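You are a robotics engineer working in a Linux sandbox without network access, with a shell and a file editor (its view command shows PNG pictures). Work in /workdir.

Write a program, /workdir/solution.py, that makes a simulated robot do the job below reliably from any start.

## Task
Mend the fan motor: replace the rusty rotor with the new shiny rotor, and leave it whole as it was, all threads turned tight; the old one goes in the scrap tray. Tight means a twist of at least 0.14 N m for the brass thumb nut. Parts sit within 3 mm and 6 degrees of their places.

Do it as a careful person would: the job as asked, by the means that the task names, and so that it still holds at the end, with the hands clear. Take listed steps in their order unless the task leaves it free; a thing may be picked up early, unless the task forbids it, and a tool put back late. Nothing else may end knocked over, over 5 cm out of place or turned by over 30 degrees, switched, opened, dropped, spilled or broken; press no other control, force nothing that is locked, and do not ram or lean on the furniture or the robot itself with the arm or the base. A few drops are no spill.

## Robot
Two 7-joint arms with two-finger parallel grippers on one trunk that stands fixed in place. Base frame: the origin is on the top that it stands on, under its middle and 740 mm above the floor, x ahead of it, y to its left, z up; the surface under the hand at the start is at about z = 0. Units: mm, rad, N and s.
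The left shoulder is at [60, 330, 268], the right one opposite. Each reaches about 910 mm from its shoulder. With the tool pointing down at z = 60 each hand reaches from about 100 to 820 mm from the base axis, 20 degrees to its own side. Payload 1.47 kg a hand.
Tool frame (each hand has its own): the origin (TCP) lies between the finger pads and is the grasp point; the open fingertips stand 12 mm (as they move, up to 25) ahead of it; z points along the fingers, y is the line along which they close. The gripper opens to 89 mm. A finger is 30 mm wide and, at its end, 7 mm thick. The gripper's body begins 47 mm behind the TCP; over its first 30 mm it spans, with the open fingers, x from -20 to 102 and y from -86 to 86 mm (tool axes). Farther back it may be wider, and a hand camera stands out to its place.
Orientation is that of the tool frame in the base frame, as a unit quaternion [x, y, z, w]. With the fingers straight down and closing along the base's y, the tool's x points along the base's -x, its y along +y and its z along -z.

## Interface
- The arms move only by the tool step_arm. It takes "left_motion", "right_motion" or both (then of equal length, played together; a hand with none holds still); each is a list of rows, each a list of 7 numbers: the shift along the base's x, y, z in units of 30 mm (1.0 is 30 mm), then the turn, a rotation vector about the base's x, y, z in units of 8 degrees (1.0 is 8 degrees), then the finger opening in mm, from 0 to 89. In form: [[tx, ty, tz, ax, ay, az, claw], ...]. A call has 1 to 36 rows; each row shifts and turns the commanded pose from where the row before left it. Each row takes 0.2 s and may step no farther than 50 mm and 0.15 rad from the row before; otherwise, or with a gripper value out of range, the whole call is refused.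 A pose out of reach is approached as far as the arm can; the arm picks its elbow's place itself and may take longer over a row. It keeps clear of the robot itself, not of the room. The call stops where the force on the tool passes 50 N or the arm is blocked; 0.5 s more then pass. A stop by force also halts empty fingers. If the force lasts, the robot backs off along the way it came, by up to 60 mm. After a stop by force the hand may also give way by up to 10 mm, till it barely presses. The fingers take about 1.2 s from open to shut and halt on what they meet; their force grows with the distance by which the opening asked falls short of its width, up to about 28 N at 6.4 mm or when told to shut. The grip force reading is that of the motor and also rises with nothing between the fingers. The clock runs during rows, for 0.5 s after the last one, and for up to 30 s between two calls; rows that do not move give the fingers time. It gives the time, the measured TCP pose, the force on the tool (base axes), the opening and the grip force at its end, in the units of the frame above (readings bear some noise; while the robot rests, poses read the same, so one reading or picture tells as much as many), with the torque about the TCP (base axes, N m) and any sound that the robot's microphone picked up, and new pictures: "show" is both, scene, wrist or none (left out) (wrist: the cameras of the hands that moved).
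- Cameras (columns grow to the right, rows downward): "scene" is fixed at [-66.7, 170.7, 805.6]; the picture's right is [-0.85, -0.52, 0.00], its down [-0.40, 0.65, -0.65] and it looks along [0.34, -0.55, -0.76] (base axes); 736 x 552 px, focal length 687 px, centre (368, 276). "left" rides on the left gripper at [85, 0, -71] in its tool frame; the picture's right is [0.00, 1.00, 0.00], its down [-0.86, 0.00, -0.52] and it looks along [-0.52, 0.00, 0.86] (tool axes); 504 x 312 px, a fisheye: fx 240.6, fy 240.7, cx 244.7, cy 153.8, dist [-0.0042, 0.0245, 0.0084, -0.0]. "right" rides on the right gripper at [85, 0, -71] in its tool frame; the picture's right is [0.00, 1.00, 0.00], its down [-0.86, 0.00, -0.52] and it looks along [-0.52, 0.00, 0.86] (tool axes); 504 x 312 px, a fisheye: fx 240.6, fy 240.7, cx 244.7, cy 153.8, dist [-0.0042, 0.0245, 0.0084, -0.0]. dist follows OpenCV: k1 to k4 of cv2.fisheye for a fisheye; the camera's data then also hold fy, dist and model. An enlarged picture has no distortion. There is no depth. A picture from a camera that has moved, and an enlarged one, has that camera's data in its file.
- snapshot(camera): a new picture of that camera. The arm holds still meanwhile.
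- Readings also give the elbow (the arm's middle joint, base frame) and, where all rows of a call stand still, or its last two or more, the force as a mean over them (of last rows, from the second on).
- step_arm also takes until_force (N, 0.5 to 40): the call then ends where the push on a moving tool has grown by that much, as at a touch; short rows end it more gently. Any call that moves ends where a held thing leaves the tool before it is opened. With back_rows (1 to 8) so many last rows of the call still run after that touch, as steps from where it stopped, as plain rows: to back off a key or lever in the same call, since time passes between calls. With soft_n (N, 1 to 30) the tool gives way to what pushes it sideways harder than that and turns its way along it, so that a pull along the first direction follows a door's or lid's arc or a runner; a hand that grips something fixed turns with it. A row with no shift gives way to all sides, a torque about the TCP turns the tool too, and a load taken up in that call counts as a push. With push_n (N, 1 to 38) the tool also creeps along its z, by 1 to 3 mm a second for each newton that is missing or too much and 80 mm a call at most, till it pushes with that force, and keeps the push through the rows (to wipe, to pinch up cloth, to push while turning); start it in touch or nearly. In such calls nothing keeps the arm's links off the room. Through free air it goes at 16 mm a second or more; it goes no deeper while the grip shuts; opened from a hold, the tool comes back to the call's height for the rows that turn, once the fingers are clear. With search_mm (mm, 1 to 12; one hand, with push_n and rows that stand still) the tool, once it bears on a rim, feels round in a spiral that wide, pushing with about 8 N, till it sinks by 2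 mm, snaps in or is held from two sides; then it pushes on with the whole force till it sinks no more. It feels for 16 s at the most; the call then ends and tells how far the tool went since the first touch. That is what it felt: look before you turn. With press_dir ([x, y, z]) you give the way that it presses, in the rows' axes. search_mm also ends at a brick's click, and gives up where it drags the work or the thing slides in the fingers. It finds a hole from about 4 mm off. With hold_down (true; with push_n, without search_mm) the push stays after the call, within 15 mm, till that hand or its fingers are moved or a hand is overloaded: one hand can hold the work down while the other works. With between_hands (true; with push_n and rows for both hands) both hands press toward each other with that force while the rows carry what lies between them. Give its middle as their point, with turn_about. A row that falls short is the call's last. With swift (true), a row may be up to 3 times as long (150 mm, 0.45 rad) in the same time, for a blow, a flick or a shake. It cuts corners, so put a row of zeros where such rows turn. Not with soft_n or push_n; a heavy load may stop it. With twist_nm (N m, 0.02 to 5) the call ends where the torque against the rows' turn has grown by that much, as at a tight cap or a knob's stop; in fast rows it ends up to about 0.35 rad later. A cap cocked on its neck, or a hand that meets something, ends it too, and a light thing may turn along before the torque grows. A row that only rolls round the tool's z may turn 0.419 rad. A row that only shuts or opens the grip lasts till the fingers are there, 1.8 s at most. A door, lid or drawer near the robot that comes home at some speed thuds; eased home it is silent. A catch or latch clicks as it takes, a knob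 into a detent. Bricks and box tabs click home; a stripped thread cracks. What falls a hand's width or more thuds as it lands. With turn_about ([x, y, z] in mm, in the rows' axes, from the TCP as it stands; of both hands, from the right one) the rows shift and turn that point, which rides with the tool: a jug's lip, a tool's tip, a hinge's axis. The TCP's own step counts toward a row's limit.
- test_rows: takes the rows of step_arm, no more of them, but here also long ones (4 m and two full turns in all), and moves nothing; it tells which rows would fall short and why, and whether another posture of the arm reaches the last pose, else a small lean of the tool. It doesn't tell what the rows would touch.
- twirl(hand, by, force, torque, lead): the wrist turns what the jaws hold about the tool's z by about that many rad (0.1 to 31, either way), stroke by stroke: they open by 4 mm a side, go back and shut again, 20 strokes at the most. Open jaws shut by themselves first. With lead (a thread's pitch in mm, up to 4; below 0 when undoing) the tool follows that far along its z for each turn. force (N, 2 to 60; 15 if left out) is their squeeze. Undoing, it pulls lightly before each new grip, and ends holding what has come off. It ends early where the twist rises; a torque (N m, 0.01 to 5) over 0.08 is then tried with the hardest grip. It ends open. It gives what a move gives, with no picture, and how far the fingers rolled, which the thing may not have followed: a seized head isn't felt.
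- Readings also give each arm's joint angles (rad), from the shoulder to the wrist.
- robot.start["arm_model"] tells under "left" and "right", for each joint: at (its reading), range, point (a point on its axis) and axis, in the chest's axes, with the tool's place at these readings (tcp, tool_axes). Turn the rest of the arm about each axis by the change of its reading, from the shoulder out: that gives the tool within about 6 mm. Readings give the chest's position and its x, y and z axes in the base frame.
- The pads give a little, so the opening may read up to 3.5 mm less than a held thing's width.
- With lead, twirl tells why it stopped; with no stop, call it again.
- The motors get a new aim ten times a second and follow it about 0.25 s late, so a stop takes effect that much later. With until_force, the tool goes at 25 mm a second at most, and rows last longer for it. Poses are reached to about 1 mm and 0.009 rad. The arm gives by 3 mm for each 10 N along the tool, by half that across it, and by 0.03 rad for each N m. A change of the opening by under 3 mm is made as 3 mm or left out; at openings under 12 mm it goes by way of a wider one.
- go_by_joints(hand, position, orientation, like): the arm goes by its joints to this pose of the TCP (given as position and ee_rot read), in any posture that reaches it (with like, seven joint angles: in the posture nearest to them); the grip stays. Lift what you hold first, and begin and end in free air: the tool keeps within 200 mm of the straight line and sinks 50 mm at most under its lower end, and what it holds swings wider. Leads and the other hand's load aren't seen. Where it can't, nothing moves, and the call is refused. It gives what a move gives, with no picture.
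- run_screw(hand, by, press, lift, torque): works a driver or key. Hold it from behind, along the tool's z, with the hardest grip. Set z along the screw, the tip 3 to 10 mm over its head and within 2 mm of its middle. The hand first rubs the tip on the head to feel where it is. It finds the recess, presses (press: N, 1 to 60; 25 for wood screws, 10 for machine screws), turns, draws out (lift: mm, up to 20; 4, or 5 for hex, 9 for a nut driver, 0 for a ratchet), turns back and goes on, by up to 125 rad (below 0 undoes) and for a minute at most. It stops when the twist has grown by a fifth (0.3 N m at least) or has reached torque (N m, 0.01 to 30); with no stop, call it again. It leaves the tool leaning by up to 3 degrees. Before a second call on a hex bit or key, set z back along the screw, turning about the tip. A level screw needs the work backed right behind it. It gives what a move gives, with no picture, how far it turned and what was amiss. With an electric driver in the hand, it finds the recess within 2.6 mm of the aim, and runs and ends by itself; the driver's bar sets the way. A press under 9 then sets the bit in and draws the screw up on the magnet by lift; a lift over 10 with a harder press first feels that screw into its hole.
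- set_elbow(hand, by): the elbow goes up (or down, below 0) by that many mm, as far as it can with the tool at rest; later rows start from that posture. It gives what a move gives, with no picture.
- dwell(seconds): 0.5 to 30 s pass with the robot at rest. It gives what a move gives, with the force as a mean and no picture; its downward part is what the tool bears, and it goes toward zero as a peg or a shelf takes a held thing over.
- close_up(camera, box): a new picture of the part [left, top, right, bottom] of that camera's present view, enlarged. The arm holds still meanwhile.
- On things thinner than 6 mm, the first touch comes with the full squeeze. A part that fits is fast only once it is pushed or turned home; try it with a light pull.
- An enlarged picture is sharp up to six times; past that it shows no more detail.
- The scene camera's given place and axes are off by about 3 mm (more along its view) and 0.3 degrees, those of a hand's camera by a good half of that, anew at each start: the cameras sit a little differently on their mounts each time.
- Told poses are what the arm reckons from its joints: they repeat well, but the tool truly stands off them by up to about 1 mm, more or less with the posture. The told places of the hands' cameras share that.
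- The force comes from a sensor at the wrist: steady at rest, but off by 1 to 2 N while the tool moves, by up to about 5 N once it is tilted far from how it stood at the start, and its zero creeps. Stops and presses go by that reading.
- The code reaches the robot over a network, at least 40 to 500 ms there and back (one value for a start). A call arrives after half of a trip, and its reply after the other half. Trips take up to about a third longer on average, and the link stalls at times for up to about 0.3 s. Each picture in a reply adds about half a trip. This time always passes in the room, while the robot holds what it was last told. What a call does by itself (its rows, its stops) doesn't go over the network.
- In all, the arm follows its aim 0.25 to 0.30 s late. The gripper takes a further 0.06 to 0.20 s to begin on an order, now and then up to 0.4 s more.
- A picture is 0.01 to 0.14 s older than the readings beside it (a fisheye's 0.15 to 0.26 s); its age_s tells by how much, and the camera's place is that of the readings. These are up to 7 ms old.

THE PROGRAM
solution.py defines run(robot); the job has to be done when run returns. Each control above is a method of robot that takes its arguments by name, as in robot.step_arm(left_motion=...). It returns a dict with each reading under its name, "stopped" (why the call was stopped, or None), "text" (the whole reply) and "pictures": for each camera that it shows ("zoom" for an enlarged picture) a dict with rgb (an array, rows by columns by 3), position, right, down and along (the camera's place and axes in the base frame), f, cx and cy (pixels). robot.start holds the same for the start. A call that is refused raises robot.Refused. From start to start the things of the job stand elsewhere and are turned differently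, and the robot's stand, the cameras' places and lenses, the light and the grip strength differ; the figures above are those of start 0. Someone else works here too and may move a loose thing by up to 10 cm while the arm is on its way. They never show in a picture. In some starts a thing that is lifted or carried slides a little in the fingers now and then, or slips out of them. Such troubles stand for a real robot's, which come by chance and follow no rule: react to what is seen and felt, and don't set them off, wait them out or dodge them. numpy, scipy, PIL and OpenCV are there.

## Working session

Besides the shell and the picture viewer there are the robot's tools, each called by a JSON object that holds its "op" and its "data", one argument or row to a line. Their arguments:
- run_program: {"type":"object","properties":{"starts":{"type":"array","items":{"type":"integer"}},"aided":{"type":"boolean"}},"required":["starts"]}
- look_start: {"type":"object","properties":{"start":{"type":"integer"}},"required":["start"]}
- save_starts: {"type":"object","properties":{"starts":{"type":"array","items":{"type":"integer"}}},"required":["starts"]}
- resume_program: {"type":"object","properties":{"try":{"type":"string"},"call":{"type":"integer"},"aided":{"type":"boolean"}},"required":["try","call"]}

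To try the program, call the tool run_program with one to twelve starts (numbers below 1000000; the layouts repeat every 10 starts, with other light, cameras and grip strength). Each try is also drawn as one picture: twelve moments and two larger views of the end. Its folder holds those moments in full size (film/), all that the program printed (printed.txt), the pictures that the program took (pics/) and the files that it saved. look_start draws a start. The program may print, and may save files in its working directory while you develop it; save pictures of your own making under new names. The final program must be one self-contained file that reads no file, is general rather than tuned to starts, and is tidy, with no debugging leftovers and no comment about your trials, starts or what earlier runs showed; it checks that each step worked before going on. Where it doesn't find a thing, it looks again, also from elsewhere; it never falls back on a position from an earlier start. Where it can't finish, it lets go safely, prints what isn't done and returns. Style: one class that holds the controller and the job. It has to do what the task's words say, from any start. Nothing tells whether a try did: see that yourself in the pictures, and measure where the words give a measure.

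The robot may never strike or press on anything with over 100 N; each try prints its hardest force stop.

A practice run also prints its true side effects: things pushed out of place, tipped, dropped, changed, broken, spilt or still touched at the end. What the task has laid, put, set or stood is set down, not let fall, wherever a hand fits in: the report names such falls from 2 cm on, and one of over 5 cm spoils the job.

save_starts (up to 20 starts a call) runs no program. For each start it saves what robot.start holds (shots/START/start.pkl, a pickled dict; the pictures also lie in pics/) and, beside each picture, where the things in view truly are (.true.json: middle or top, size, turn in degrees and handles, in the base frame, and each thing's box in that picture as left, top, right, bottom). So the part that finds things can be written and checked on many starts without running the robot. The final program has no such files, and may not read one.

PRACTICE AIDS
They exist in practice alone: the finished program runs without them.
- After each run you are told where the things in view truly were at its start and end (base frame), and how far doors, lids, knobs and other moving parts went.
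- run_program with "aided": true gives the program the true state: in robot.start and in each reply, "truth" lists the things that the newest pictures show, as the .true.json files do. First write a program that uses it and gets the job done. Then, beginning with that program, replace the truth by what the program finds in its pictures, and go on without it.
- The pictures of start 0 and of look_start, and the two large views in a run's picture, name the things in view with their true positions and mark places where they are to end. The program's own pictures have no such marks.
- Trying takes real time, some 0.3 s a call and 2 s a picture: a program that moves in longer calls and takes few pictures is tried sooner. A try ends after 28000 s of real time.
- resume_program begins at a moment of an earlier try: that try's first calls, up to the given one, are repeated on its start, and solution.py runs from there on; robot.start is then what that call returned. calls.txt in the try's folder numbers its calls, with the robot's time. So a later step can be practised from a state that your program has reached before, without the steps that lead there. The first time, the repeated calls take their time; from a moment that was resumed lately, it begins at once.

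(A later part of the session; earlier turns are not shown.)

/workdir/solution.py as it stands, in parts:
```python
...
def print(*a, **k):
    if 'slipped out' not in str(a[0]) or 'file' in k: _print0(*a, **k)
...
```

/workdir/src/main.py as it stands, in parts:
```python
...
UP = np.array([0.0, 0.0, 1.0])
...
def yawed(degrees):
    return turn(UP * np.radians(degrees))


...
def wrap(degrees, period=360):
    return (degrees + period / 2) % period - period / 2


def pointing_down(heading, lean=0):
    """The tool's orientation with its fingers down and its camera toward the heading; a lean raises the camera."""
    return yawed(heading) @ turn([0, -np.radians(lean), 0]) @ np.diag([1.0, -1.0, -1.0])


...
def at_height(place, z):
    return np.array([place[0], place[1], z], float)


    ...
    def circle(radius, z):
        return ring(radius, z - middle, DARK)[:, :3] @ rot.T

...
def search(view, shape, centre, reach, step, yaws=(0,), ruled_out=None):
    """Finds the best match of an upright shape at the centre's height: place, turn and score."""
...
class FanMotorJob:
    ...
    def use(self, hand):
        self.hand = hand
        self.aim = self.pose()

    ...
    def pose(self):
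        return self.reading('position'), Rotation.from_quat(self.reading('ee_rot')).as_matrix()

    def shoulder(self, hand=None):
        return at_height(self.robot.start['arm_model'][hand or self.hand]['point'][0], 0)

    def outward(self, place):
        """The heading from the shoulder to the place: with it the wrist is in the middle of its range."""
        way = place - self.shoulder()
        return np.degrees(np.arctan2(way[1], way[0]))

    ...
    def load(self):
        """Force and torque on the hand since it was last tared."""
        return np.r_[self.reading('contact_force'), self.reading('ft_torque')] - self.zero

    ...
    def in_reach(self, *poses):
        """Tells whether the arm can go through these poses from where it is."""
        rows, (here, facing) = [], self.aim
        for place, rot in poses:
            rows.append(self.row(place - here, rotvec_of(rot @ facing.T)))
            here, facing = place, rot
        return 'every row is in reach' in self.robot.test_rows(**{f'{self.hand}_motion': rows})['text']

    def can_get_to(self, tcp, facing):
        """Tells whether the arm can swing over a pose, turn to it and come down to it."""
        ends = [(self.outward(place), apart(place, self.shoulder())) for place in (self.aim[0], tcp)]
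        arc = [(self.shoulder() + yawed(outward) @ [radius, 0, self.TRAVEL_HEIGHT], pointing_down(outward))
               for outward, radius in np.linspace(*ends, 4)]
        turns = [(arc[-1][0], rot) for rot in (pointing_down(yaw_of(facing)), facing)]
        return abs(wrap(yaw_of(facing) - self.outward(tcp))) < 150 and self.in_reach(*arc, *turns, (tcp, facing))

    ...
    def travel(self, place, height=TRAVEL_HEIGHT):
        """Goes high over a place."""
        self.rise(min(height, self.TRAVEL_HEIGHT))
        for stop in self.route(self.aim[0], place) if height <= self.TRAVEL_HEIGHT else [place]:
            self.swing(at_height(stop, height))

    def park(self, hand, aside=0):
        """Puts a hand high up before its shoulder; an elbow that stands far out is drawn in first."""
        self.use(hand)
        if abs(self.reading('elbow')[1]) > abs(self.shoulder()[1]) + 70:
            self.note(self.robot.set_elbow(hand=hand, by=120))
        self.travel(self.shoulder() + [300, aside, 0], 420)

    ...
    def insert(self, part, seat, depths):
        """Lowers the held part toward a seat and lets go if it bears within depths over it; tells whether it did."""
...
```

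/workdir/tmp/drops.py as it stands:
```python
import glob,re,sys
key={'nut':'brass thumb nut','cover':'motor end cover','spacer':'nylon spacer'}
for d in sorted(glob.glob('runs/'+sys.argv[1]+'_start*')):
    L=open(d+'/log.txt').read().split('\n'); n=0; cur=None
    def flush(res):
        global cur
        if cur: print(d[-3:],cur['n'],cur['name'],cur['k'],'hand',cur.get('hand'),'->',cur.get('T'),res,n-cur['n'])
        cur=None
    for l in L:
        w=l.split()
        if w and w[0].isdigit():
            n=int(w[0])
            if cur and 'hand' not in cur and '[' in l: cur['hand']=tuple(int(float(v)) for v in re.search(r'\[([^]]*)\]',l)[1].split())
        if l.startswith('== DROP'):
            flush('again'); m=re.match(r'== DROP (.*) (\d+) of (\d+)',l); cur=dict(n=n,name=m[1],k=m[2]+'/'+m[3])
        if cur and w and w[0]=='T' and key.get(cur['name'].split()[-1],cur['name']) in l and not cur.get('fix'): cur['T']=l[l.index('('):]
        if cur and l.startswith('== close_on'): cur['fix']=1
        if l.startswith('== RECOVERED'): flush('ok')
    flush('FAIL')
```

View /workdir/tmp/m.png

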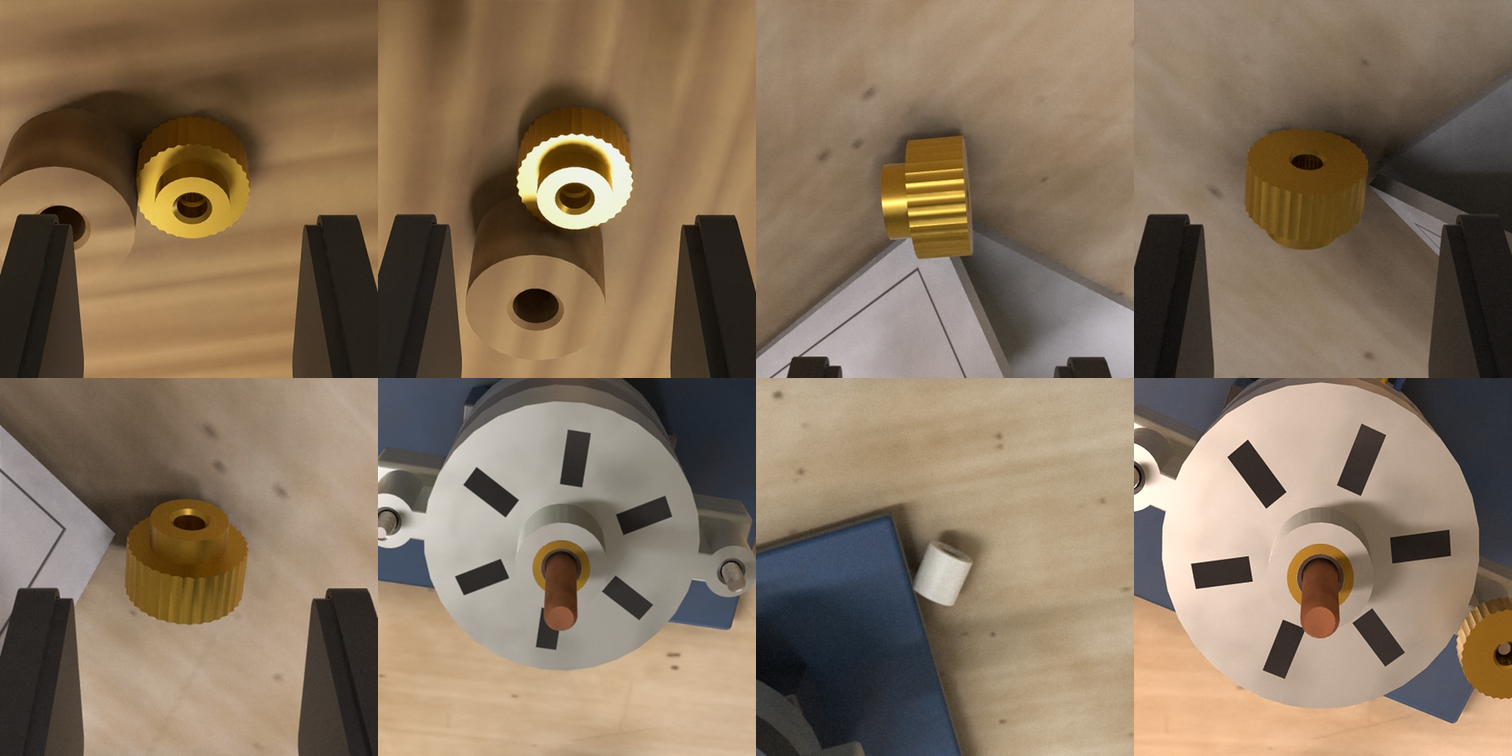

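```bash
cd /workdir; for a in "015_start45 57" "034_start94 338" "034_start94 363" "034_start97 53" "034_start97 170" "034_start97 448" "034_start99 56" "034_start101 377" "031_start87 257" "017_start67 89"; do set -- $a; echo "$a: $(awk -v a=$2 '$1~/^[0-9]+$/{n=$1} n>=a && n<=a+6 && /T brass/' runs/$1/log.txt | sed 's/ *T brass thumb nut//' | tr '\n' ';' | cut -c1-250)"; done
```

```text
015_start45 57:  (170,46,18,-124,0) (208,-308,122,-91,0);
034_start94 338:  (357,501,8,-134,0) (226,46,123,164,0);
034_start94 363:  (356,673,10,-105,49) (226,46,123,164,0); (356,673,10,-106,47) (226,46,123,164,0);
034_start97 53:  (122,-115,21,-39,89) (215,-368,122,-77,0); (122,-115,21,-37,90) (215,-368,122,-77,0);
034_start97 170:  (291,48,9,45,19) (215,-368,122,-77,0); (300,53,8,43,0) (215,-368,122,-77,0);
034_start97 448:  (300,11,8,-32,0) (269,76,8,-30,0);
034_start99 56:  (297,327,18,-122,0) (208,-1,122,-112,0);
034_start101 377:  (256,-160,8,-144,180) (188,-109,122,-91,0);
031_start87 257:  (299,30,8,14,0) (269,78,8,-27,0);
017_start67 89:  (300,10,8,13,0) (215,-369,127,-3,0);
```

```bash
cd /workdir && cat > tmp/x7.py <<'E'

def _exp(self):
    for hand in ('left', 'right'): self.park(hand)
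    self.use('right'); self.travel(np.array([300., -300, 0]))
    for name, centre, azs in (('own', self.shoulder(), (0, 60)), ('other', self.shoulder('left'), (-30, -70)), ('pole', np.zeros(3), (0, -50))):
        for az in azs:
            for twist, lean in ((0, 0), (0, 25), (0, 45), (0, 60), (45, 45), (-45, 45), (90, 25), (180, -25), (135, -25), (-135, -25)):
                out = ''
                for r in (90, 110, 130, 150, 170, 190, 210, 230):
                    tcp = centre + yawed(az) @ [r, 0, 30]
                    facing = pointing_down(az + twist, lean)
                    far = centre + yawed(az) @ [260, 0, 280]
                    ok = self.can_get_to(tcp, facing)
                    ok2 = ok or abs(wrap(az + twist - self.outward(tcp))) < 150 and self.in_reach((far, pointing_down(self.outward(far))), (far, facing), (at_height(far, 120), facing), (tcp + 45 * UP, facing), (tcp, facing))
                    out += '#' if ok else '+' if ok2 else '.'
                print(name, az, twist, lean, out)
FanMotorJob.run = _exp
E
cat src/main.py src/dev.py tmp/x7.py > solution.py
```

```text
(no output)
```

{"op": "run_program", "data": {
  "starts": [3],
  "aided": true
}}

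```text
start 3: the program ran to its end; ended at 230 s after 711 calls; force stops 0; side effects: none; picture: runs/040_start3/film.png
truly, at the start (base frame, mm): fan motor body middle [185.0, -146.0, 63.0], turned -70.0 degrees; shiny rotor middle [251.0, 100.0, 75.0], turned -87.0 degrees; motor end cover middle [185.0, -146.0, 111.0], turned -70.0 degrees; brass thumb nut middle [168.0, -101.0, 122.0], turned -70.0 degrees; brass thumb nut middle [201.0, -191.0, 122.0], turned -70.0 degrees; rusty rotor middle [185.0, -146.0, 103.0], turned -70.0 degrees; scrap tray top [192.0, -399.0, 4.0], turned -89.0 degrees; fan motor leaflet middle [430.0, -140.0, 133.0], turned -96.0 degrees; motor parts rest middle [192.0, 152.0, 15.0], turned -87.0 degrees
truly, at the end (base frame, mm): fan motor body middle [185.0, -146.0, 63.0], turned -70.0 degrees; shiny rotor middle [251.0, 100.0, 75.0], turned -87.0 degrees; motor end cover middle [185.0, -146.0, 111.0], turned -70.0 degrees; brass thumb nut middle [168.0, -101.0, 122.0], turned -70.0 degrees; brass thumb nut middle [201.0, -191.0, 122.0], turned -70.0 degrees; rusty rotor middle [185.0, -146.0, 103.0], turned -70.0 degrees; scrap tray top [192.0, -399.0, 4.0], turned -89.0 degrees; fan motor leaflet middle [430.0, -140.0, 133.0], turned -96.0 degrees; scrap tray middle [192.0, -399.0, 16.0], turned -89.0 degrees; blue work t-shirt middle [481.0, 287.0, 43.0], its own corners (two of the hem, then the upper outer ends) [[596.0, 214.0, 2.0], [487.0, 289.0, 1.0], [518.0, 417.0, 1.0], [485.0, 175.0, 1.0]], the middle of its top edge [366.0, 325.0, 4.0], 14% lying open
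own 0 0 0 .....###
own 0 0 25 ........
own 0 0 45 ........
own 0 0 60 ........
own 0 45 45 ........
own 0 -45 45 ........
own 0 90 25 ....####
own 0 180 -25 ........
own 0 135 -25 ........
own 0 -135 -25 ........
own 60 0 0 .....###
own 60 0 25 ........
own 60 0 45 ........
own 60 0 60 ........
own 60 45 45 ........
own 60 -45 45 ........
own 60 90 25 ....####
own 60 180 -25 ........
own 60 135 -25 ........
own 60 -135 -25 ........
other -30 0 0 ..+#####
other -30 0 25 .......#
other -30 0 45 ........
other -30 0 60 ........
other -30 45 45 ........
other -30 -45 45 ........
other -30 90 25 ....+###
other -30 180 -25 .......#
other -30 135 -25 ....++##
other -30 -135 -25 ......##
other -70 0 0 .......#
other -70 0 25 ........
other -70 0 45 ........
other -70 0 60 ........
other -70 45 45 ........
other -70 -45 45 ........
other -70 90 25 ....+++#
other -70 180 -25 ........
other -70 135 -25 .....++#
other -70 -135 -25 ........
pole 0 0 0 ########
pole 0 0 25 ..######
pole 0 0 45 ......##
pole 0 0 60 ........
pole 0 45 45 ..######
pole 0 -45 45 ..######
pole 0 90 25 ..######
pole 0 180 -25 ....####
pole 0 135 -25 .#######
pole 0 -135 -25 .##.....
pole -50 0 0 #####...
pole -50 0 25 ..######
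pole -50 0 45 .......#
pole -50 0 60 ........
pole -50 45 45 ..######
pole -50 -45 45 ........
pole -50 90 25 ........
pole -50 180 -25 ....####
pole -50 135 -25 .#######
pole -50 -135 -25 .######.
calls 711 t 11.4 real 594
```

```bash
cd /workdir && sed -i 's/for twist, lean in (.*):$/for twist, lean in ((0, -15), (0, -30), (45, -30), (140, 30), (-140, 30), (140, 50), (-140, 50)):/; s/, (.pole., np.zeros(3), (0, -50)))/)/' tmp/x7.py && cat src/main.py src/dev.py tmp/x7.py > solution.py
```

```text
(no output)
```

{"op": "run_program", "data": {
  "starts": [3],
  "aided": true
}}

```text
start 3: the program ran to its end; ended at 105 s after 306 calls; force stops 0; side effects: none; picture: runs/041_start3/film.png
truly, at the start (base frame, mm): fan motor body middle [185.0, -146.0, 63.0], turned -70.0 degrees; shiny rotor middle [251.0, 100.0, 75.0], turned -87.0 degrees; motor end cover middle [185.0, -146.0, 111.0], turned -70.0 degrees; brass thumb nut middle [168.0, -101.0, 122.0], turned -70.0 degrees; brass thumb nut middle [201.0, -191.0, 122.0], turned -70.0 degrees; rusty rotor middle [185.0, -146.0, 103.0], turned -70.0 degrees; scrap tray top [192.0, -399.0, 4.0], turned -89.0 degrees; fan motor leaflet middle [430.0, -140.0, 133.0], turned -96.0 degrees; motor parts rest middle [192.0, 152.0, 15.0], turned -87.0 degrees
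truly, at the end (base frame, mm): fan motor body middle [185.0, -146.0, 63.0], turned -70.0 degrees; shiny rotor middle [251.0, 100.0, 75.0], turned -87.0 degrees; motor end cover middle [185.0, -146.0, 111.0], turned -70.0 degrees; brass thumb nut middle [168.0, -101.0, 122.0], turned -70.0 degrees; brass thumb nut middle [201.0, -191.0, 122.0], turned -70.0 degrees; rusty rotor middle [185.0, -146.0, 103.0], turned -70.0 degrees; scrap tray top [192.0, -399.0, 4.0], turned -89.0 degrees; fan motor leaflet middle [430.0, -140.0, 133.0], turned -96.0 degrees; scrap tray middle [192.0, -399.0, 16.0], turned -89.0 degrees; blue work t-shirt middle [481.0, 287.0, 43.0], its own corners (two of the hem, then the upper outer ends) [[596.0, 214.0, 2.0], [487.0, 289.0, 1.0], [518.0, 417.0, 1.0], [485.0, 175.0, 1.0]], the middle of its top edge [366.0, 325.0, 4.0], 14% lying open
own 0 0 -15 .#######
own 0 0 -30 ########
own 0 45 -30 ..######
own 0 140 30 ..######
own 0 -140 30 ..+#####
own 0 140 50 ..+#####
own 0 -140 50 ..+#####
own 60 0 -15 .#######
own 60 0 -30 ########
own 60 45 -30 ..######
own 60 140 30 ..######
own 60 -140 30 ..+#####
own 60 140 50 ..+#####
own 60 -140 50 .++#####
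other -30 0 -15 .++#####
other -30 0 -30 +++#####
other -30 45 -30 ........
other -30 140 30 ..+#####
other -30 -140 30 ..++++++
other -30 140 50 ..+#####
other -30 -140 50 ........
other -70 0 -15 .......#
other -70 0 -30 .......#
other -70 45 -30 ..++++##
other -70 140 30 .++++###
other -70 -140 30 ..++++##
other -70 140 50 .++++###
other -70 -140 50 ..++++##
calls 306 t 11.4 real 287
```

```bash
cd /workdir; cat > tmp/tray.py <<'E'
import glob,re,numpy as np
for d in sorted(glob.glob('runs/03[468]_start*')):
    T=None; out=[]; n=0
    for l in open(d+'/log.txt'):
        w=l.split()
        if w and w[0].isdigit(): n=int(w[0])
        m=re.search(r'T scrap tray \((-?\d+),(-?\d+),\d+,(-?\d+)',l)
        if m: T=np.array([int(v) for v in m.groups()])
        m=re.search(r'fit arr28 .*=> \(\[([^]]*)\] yaw(\S+)/.* (\S+)\)$',l)
        if m and T is not None:
            p=np.array(m[1].split(),float); out.append('%d:(%.0f,%.0f,%.0f|%s)'%(n,p[0]-T[0],p[1]-T[1],(float(m[2])-T[2]+45)%90-45,m[3]))
    print(d[-3:],*out)
E
python tmp/tray.py
```

```text
100 5:(2,9,0|0.79) 209:(1,7,0|0.46) 221:(-1,1,0|1.00)
101 5:(4,-3,-0|0.75)
t90 5:(5,11,0|0.79) 285:(4,11,0|0.43) 286:(1,1,0|0.86) 289:(-0,1,0|0.86) 301:(-0,1,-0|1.00)
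t91 5:(1,-2,0|0.71)
t92 5:(-2,-1,1|0.71) 1807:(-0,-0,0|0.82) 1819:(-0,-1,0|1.00)
t93 5:(9,1,2|0.64) 158:(0,-0,-1|0.86) 159:(2,-1,-0|0.86) 162:(1,-1,-1|0.86) 175:(1,-1,-1|0.96)
t94 6:(11,24,0|0.54) 150:(7,24,3|0.04) 151:(1,-1,-1|0.81) 154:(0,0,0|0.82) 167:(-0,-0,0|1.00)
t95 5:(3,3,-3|0.64) 2337:(-0,1,0|0.82) 2349:(-0,1,0|1.00)
t96 5:(-1,5,-0|0.71) 153:(-1,-0,-0|0.86) 165:(-1,0,-0|1.00)
t97 5:(2,1,-0|0.71) 313:(-0,0,0|0.79) 326:(-0,0,0|1.00)
t98 5:(5,2,-0|0.71) 1419:(0,-0,-0|0.82) 1431:(-0,-1,-0|1.00)
t99 183:(-1,1,0|0.82) 196:(-1,1,0|1.00)
102 5:(3,1,1|0.71) 152:(-1,-1,0|0.82) 164:(-1,-1,0|1.00)
103 154:(12,0,-0|0.43) 155:(2,-0,-0|0.86) 158:(0,-0,-0|0.86) 171:(0,-0,-0|1.00)
104 6:(9,25,1|0.54) 157:(1,25,0|0.50) 171:(1,25,0|0.50)
105 5:(3,7,-0|0.54) 163:(0,1,-0|0.82) 175:(0,1,-0|1.00)
106 5:(7,8,-0|0.79) 162:(1,3,-0|0.68) 174:(1,-0,-0|1.00)
107 5:(12,6,-0|0.71) 155:(12,5,-0|0.18) 156:(2,0,-0|0.50) 159:(0,0,-0|0.79) 172:(0,0,-0|1.00)
108 5:(3,-0,-0|0.61) 152:(-1,-1,-0|0.82) 164:(-1,-1,-0|1.00)
109 6:(3,-5,0|0.61) 162:(0,-1,0|0.82) 175:(0,-1,0|1.00)
110 5:(3,4,-0|0.79)
111 5:(1,2,-0|0.71) 152:(0,0,-0|0.86) 164:(-1,0,-0|1.00)
112 5:(2,1,0|0.71) 154:(-1,-0,0|0.82) 166:(-0,0,0|1.00)
121 5:(1,-0,0|0.71) 153:(1,-1,0|0.82) 165:(0,-1,0|1.00)
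134 6:(1,-3,0|0.61)
135 5:(1,7,0|0.57) 247:(-1,11,-1|0.61)
136 5:(5,0,0|0.79) 158:(1,-0,-0|0.86) 170:(1,-0,-0|1.00)
137 5:(14,3,-0|0.71) 151:(12,7,-0|0.21) 152:(0,1,-0|0.79) 155:(-1,1,-0|0.82) 168:(-1,1,0|1.00)
138 5:(4,4,0|0.71) 154:(0,-0,0|0.86) 166:(1,-1,0|1.00)
139 159:(-1,0,0|0.82) 172:(-1,0,0|1.00)
140 5:(3,-1,-0|0.82) 151:(1,-0,-0|0.82) 163:(0,0,-0|1.00)
141 5:(2,-1,0|0.68) 154:(-0,1,0|0.82) 166:(-0,0,0|1.00)
142 5:(5,2,1|0.86) 154:(-1,0,0|0.82) 166:(-1,0,0|1.00)
143 157:(3,-0,-0|0.46) 170:(0,-0,-0|0.96)
144 6:(1,1,0|0.57) 158:(0,1,0|0.82) 171:(0,1,0|1.00)
145 5:(7,2,-2|0.54) 152:(0,1,0|0.82) 164:(0,1,0|1.00)
```

```bash
cd /workdir && for s in 156 157 150; do echo == $s; grep -B4 "T fan motor leaflet" runs/039_start$s/log.txt | grep -v "^--\|->\|T [bsmrn]" | cut -c1-130 | tail -12; done
```

```text
== 156
        T fan motor leaflet (456,-293,133,-88,0)
== DROP shiny rotor 3 of 5
   281 step7 t466.6 r1123 [ 251.3 -265.1  280. ] yaw18.8/tilt0.3 F [0.1 0.5 0.2] T [-0.07  0.02 -0.01] op 17.9 0.1 q3 -0.15  
        T fan motor leaflet (458,-294,133,-88,0)
   368 go_b t550.3 r1287 [ 511.1 -265.3  279.3] yaw8.4/tilt0.2 F [0.1 0.7 0.2] T [-0.11  0.03  0.  ] op 0.0 22.7 q3 -0.04  
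        T fan motor leaflet (480,-290,133,-92,0)
== close_on spacer ([ 309.72 -349.01   31.36] yaw-23.8/tilt25.0 28)
   659 step1 t1036.2 r2118 [ 309.1 -349.2   75.9] yaw-24.0/tilt25.2 F [-0.5  0.   0.5] T [-0.01 -0.08 -0.02] op 28.1 0.0 q3 -0.02 
   660 step1 t1037.5 r2119 [ 309.  -349.2   68.1] yaw-24.1/tilt24.9 F [-0.5  0.   0.6] T [ 0.   -0.08 -0.03] op 28.1 0.1 q3 -0.02 
        T fan motor leaflet (483,-290,133,-91,0)
== 157
        T fan motor leaflet (501,-293,133,-80,0)
   192 step6 t373.8 r903 [379.3 -98.4 279.1] yaw-53.0/tilt0.2 F [ 0.4  0.9 -0.3] T [-0.14  0.05  0.  ] op 32.0 0.0 q3 0.18  
        T fan motor leaflet (501,-293,133,-81,0)
== close_on second nut ([373.4  -86.08  27.4 ] yaw137.0/tilt0.0 32)
   206 step1 t395.4 r937 [374.2 -87.   72.5] yaw137.1/tilt0.1 F [0.3 0.7 0.4] T [-0.11  0.03 -0.01] op 32.0 0.0 q3 -0.16  
   207 step1 t398.1 r941 [373.7 -86.5  30.6] yaw137.1/tilt0.1 F [-0.2  0.5  0.6] T [-0.09  0.01 -0.01] op 32.0 0.2 q3 -0.14 {'unti
        T fan motor leaflet (502,-293,133,-81,0)
   208 step2 t399.9 r946 [373.7 -85.5  32.4] yaw137.2/tilt0.2 F [-1.1  1.7  4.5] T [-0.1   0.13 -0.02] op 22.4 27.9 q3 -0.14  
        T fan motor leaflet (504,-294,133,-81,0)
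== lay_down second nut 66
   209 step1 t401.6 r950 [373.8 -86.8  55.8] yaw137.1/tilt0.1 F [0.6 0.6 0. ] T [-0.09  0.08 -0.01] op 22.4 28.2 q3 -0.14 {'until_
        T fan motor leaflet (503,-296,133,-80,0)
== 150
        T fan motor leaflet (473,-287,133,-84,0)
   107 step3 t188.1 r456 [ 371.4 -467.4   72.7] yaw-67.8/tilt0.4 F [0.2 0.1 0. ] T [-0.02  0.02  0.  ] op 32.0 0.1 q3 0.10  
   108 step2 t191.1 r462 [ 371.2 -467.3   27. ] yaw-67.6/tilt0.3 F [-0.8 -0.1  0.4] T [-0.04  0.02  0.  ] op 31.6 0.0 q3 0.10 {'un
   109 step2 t192.9 r466 [ 371.5 -467.3   27.2] yaw-67.6/tilt0.3 F [-0.1  0.2  0.3] T [-0.04  0.01  0.  ] op 21.2 27.5 q3 0.10  
        T fan motor leaflet (475,-287,133,-83,0)
```

```bash
cd /workdir && cat > tmp/cl.py <<'E'
import sys,pickle,numpy as np,cv2,re
sys.path.insert(0,'src'); import main as M
ims=[]
for run in sys.argv[1:]:
    st,_=pickle.load(open(f'runs/{run}/states.pkl','rb')); s=pickle.loads(next(iter(st.values())))
    im=np.full((190,420,3),255,np.uint8); y0=s['motor'][0][1]
    px=lambda p:(int(210-(p[1]-y0)/4),int(180-p[0]/4))
    for p in s['clutter']: cv2.circle(im,px(p),1,(150,150,150),-1)
    def rect(pose,h,c): cv2.polylines(im,[np.array([px(pose[0]+pose[1]@[a*h[0],b*h[1],0]) for a,b in((1,1),(1,-1),(-1,-1),(-1,1))])],True,c)
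    rect(s['motor'],(80,60),(255,0,0)); rect(s['rest'],(100,100),(0,120,200)); rect(s['tray'],(90,65),(0,0,255))
    L={0:(473,-287,-84),1:(422,-18,-80),2:(465,-229,-82),3:(430,-140,-96),4:(451,85,-94),5:(485,-229,-87),6:(456,-293,-88),7:(470,-298,-73),8:(470,-291,-81),9:(459,43,-99)}[int(run[-1])]
    rect((np.array([L[0],L[1],0]),M.yawed(L[2])),(210,96),(0,160,0))
    for p in s['parts']:
        if p.spot is not None: cv2.circle(im,px(p.spot),int(p.radius/4)+1,(200,0,200))
    cv2.putText(im,run[-3:],(2,186),0,0.5,0); im[0]=0; im[:,0]=0; ims.append(im)
while len(ims)%3: ims.append(ims[0]*0)
cv2.imwrite('tmp/m.png',np.vstack([np.hstack(ims[i:i+3]) for i in range(0,len(ims),3)]))
E
python tmp/cl.py 039_start15{0,1,2,3,4,5,6,7,8,9} 038_start134 038_start135; grep -n "go_b" runs/039_start157/log.txt | awk '$2>100 && $2<192' | cut -c1-70 | tail -12
```

```text
259:   114 go_b t241.0 r673 [311.  -40.7 280.6] yaw49.2/tilt0.1 F [0. 
262:   117 go_b t243.7 r678 [ 348.5 -105.4  279.7] yaw38.0/tilt0.3 F [
275:   121 go_b t246.6 r683 [ 355.  -103.3  279.3] yaw37.6/tilt0.2 F [
288:   128 go_b t262.3 r715 [ 349.9 -107.4  279.6] yaw37.4/tilt0.2 F [
305:   133 go_b t265.8 r722 [365.6 -89.5 280.2] yaw38.1/tilt0.1 F [0.2
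329:   145 go_b t287.6 r758 [364.8 -91.9 279.8] yaw37.8/tilt0.1 F [0. 
359:   157 go_b t310.3 r797 [ 370.1 -103.6  279.7] yaw36.0/tilt0.2 F [
373:   165 go_b t329.4 r827 [301.4  10.8 279.7] yaw54.7/tilt0.0 F [0.2
381:   168 go_b t332.3 r832 [368.6 -97.2 280.2] yaw36.9/tilt0.2 F [0.3
398:   173 go_b t335.8 r839 [ 377.2 -100.   279.6] yaw36.0/tilt0.1 F [
413:   181 go_b t355.1 r869 [374.  -93.6 280.4] yaw37.0/tilt0.0 F [0.6
430:   186 go_b t358.5 r876 [379.7 -98.1 280.2] yaw35.9/tilt0.0 F [0.2
```

View /workdir/tmp/m.png

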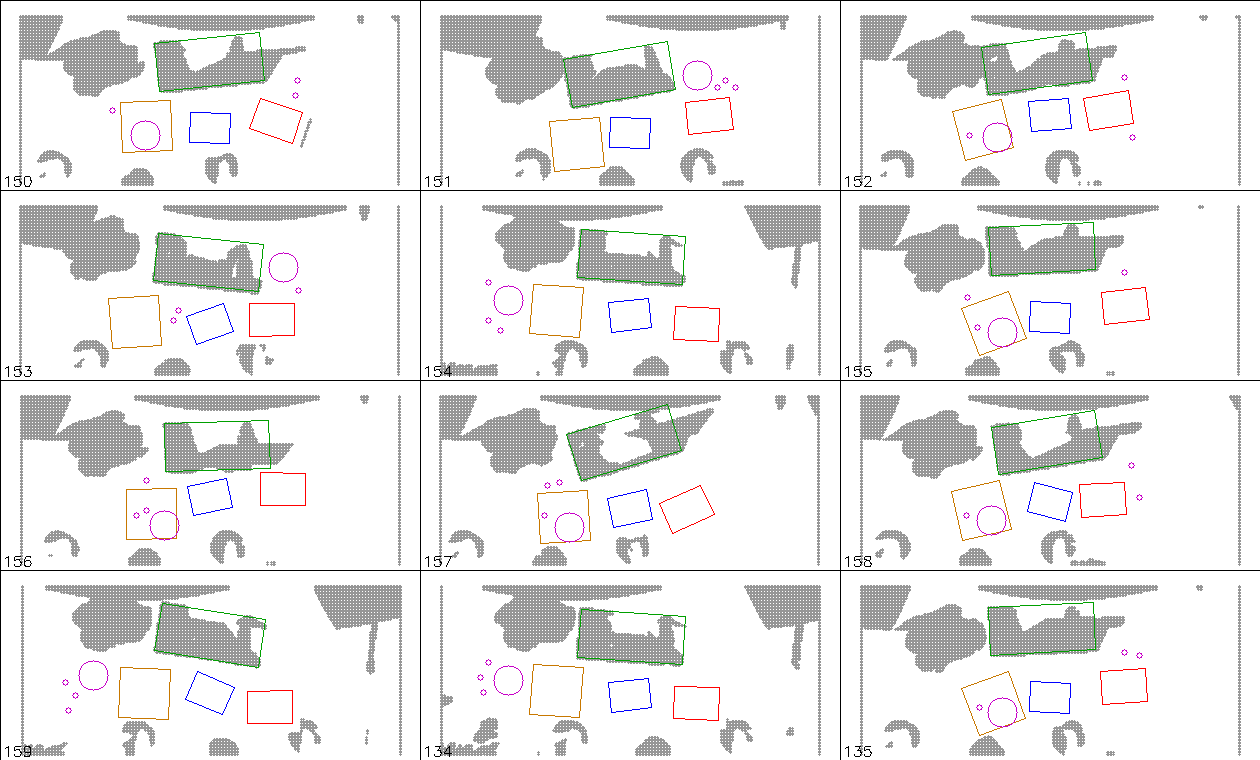

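```bash
cd /workdir && python tmp/rs.py 039_start152 90 170 | cut -c1-600; grep "search arr32\|go_b" runs/039_start152/log.txt | tail -26 | grep search | cut -c16-120; python tmp/rs.py 039_start151 94 310 | cut -c1-260 | head -6
```

```text
90:DROP Tthum(286,-111,11,-101,90) Tthum(286,-111,11,-98,90) 
92:recover 
94:locate 98:stray-[327 -435 4]0.20 107:stray-[328 -436 4]0.19 117:stray-[253 -282 115]0.45 124:stray-[235 -286 10]0.48 138:stray-[213 -264 10]0.41 155:stray-[242 -232 10]0.39
 arr32 [ 260.04 -281.9     0.  ] 130 => ([ 238.54 -225.46    0.  ] yaw0.0/tilt0.0 0.41)
 arr32 [201.06 -15.12   0.  ] 130 => ([308.56 -79.62   0.  ] yaw0.0/tilt0.0 0.50)
 arr32 [ 277.13 -517.26    0.  ] 130 => ([ 344.32 -603.26    0.  ] yaw0.0/tilt0.0 0.18)
 arr32 [ 261.8  -325.62    5.  ] 130 => ([ 216.11 -261.12    5.  ] yaw0.0/tilt0.0 0.88)
 arr32 [ 261.8  -325.62    5.  ] 130 => ([ 248.36 -333.68    5.  ] yaw0.0/tilt0.0 0.41)
 arr32 [ 196.8 -438.2    5. ] 130 => ([ 263.99 -309.2     5.  ] yaw0.0/tilt0.0 0.30)
 arr32 [ 261.8  -550.78    5.  ] 130 => ([ 310.17 -609.91    5.  ] yaw0.0/tilt0.0 0.24)
 arr32 [ 391.8  -550.78    5.  ] 130 => ([ 343.43 -566.91    5.  ] yaw0.0/tilt0.0 0.22)
 arr32 [ 196.8  -213.03    5.  ] 130 => ([ 255.93 -247.97    5.  ] yaw0.0/tilt0.0 0.59)
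 arr32 [ 196.8  -213.03    5.  ] 130 => ([ 285.49 -113.6     5.  ] yaw0.0/tilt0.0 0.50)
 arr32 [ 196.8  -663.37    5.  ] 130 => ([ 177.99 -628.43    5.  ] yaw0.0/tilt0.0 0.21)
 arr32 [ 456.8  -663.37    5.  ] 130 => ([ 341.24 -566.62    5.  ] yaw0.0/tilt0.0 0.24)

94:DROP Tthum(293,-427,15,-34,78) Tthum(307,-445,15,-55,90) Ttray(252,-376,16,-85,0) 
96:recover 
98:locate 102:stray-[305 -302 4]0.20 111:stray-[304 -296 4]0.20 121:stray-[184 -66 115]0.44 128:stray-[179 -80 10]0.52 139:stray+[306 -445 4]0.98 t90 y215 sgrip([300 -449 31] yaw-144/tilt0 32) 146:stray+[307 -445 4]0.83 t90 y275 sgrip([306 -438 31] yaw94/tilt0
167:locate 171:stray+[306 -445 4]0.97 t90 y215 sgrip([300 -449 31] yaw-145/tilt0 32) 178:stray+[307 -445 4]0.75 t90 y285 sgrip([309 -452 31] yaw-75/tilt0 32) 187:stray-[305 -444 4]0.64 
189:locate 193:stray+[306 -445 4]0.96 t90 y215 sgrip([300 -449 31] yaw-145/tilt0 32) 200:stray+[306 -446 4]0.75 t90 y215 sgrip([300 -450 31] yaw-145/tilt0 32) touch@56 close- sgrip([312 -442 31] yaw34/tilt0 32) 212:stray-[305 -445 4]0.59 
```

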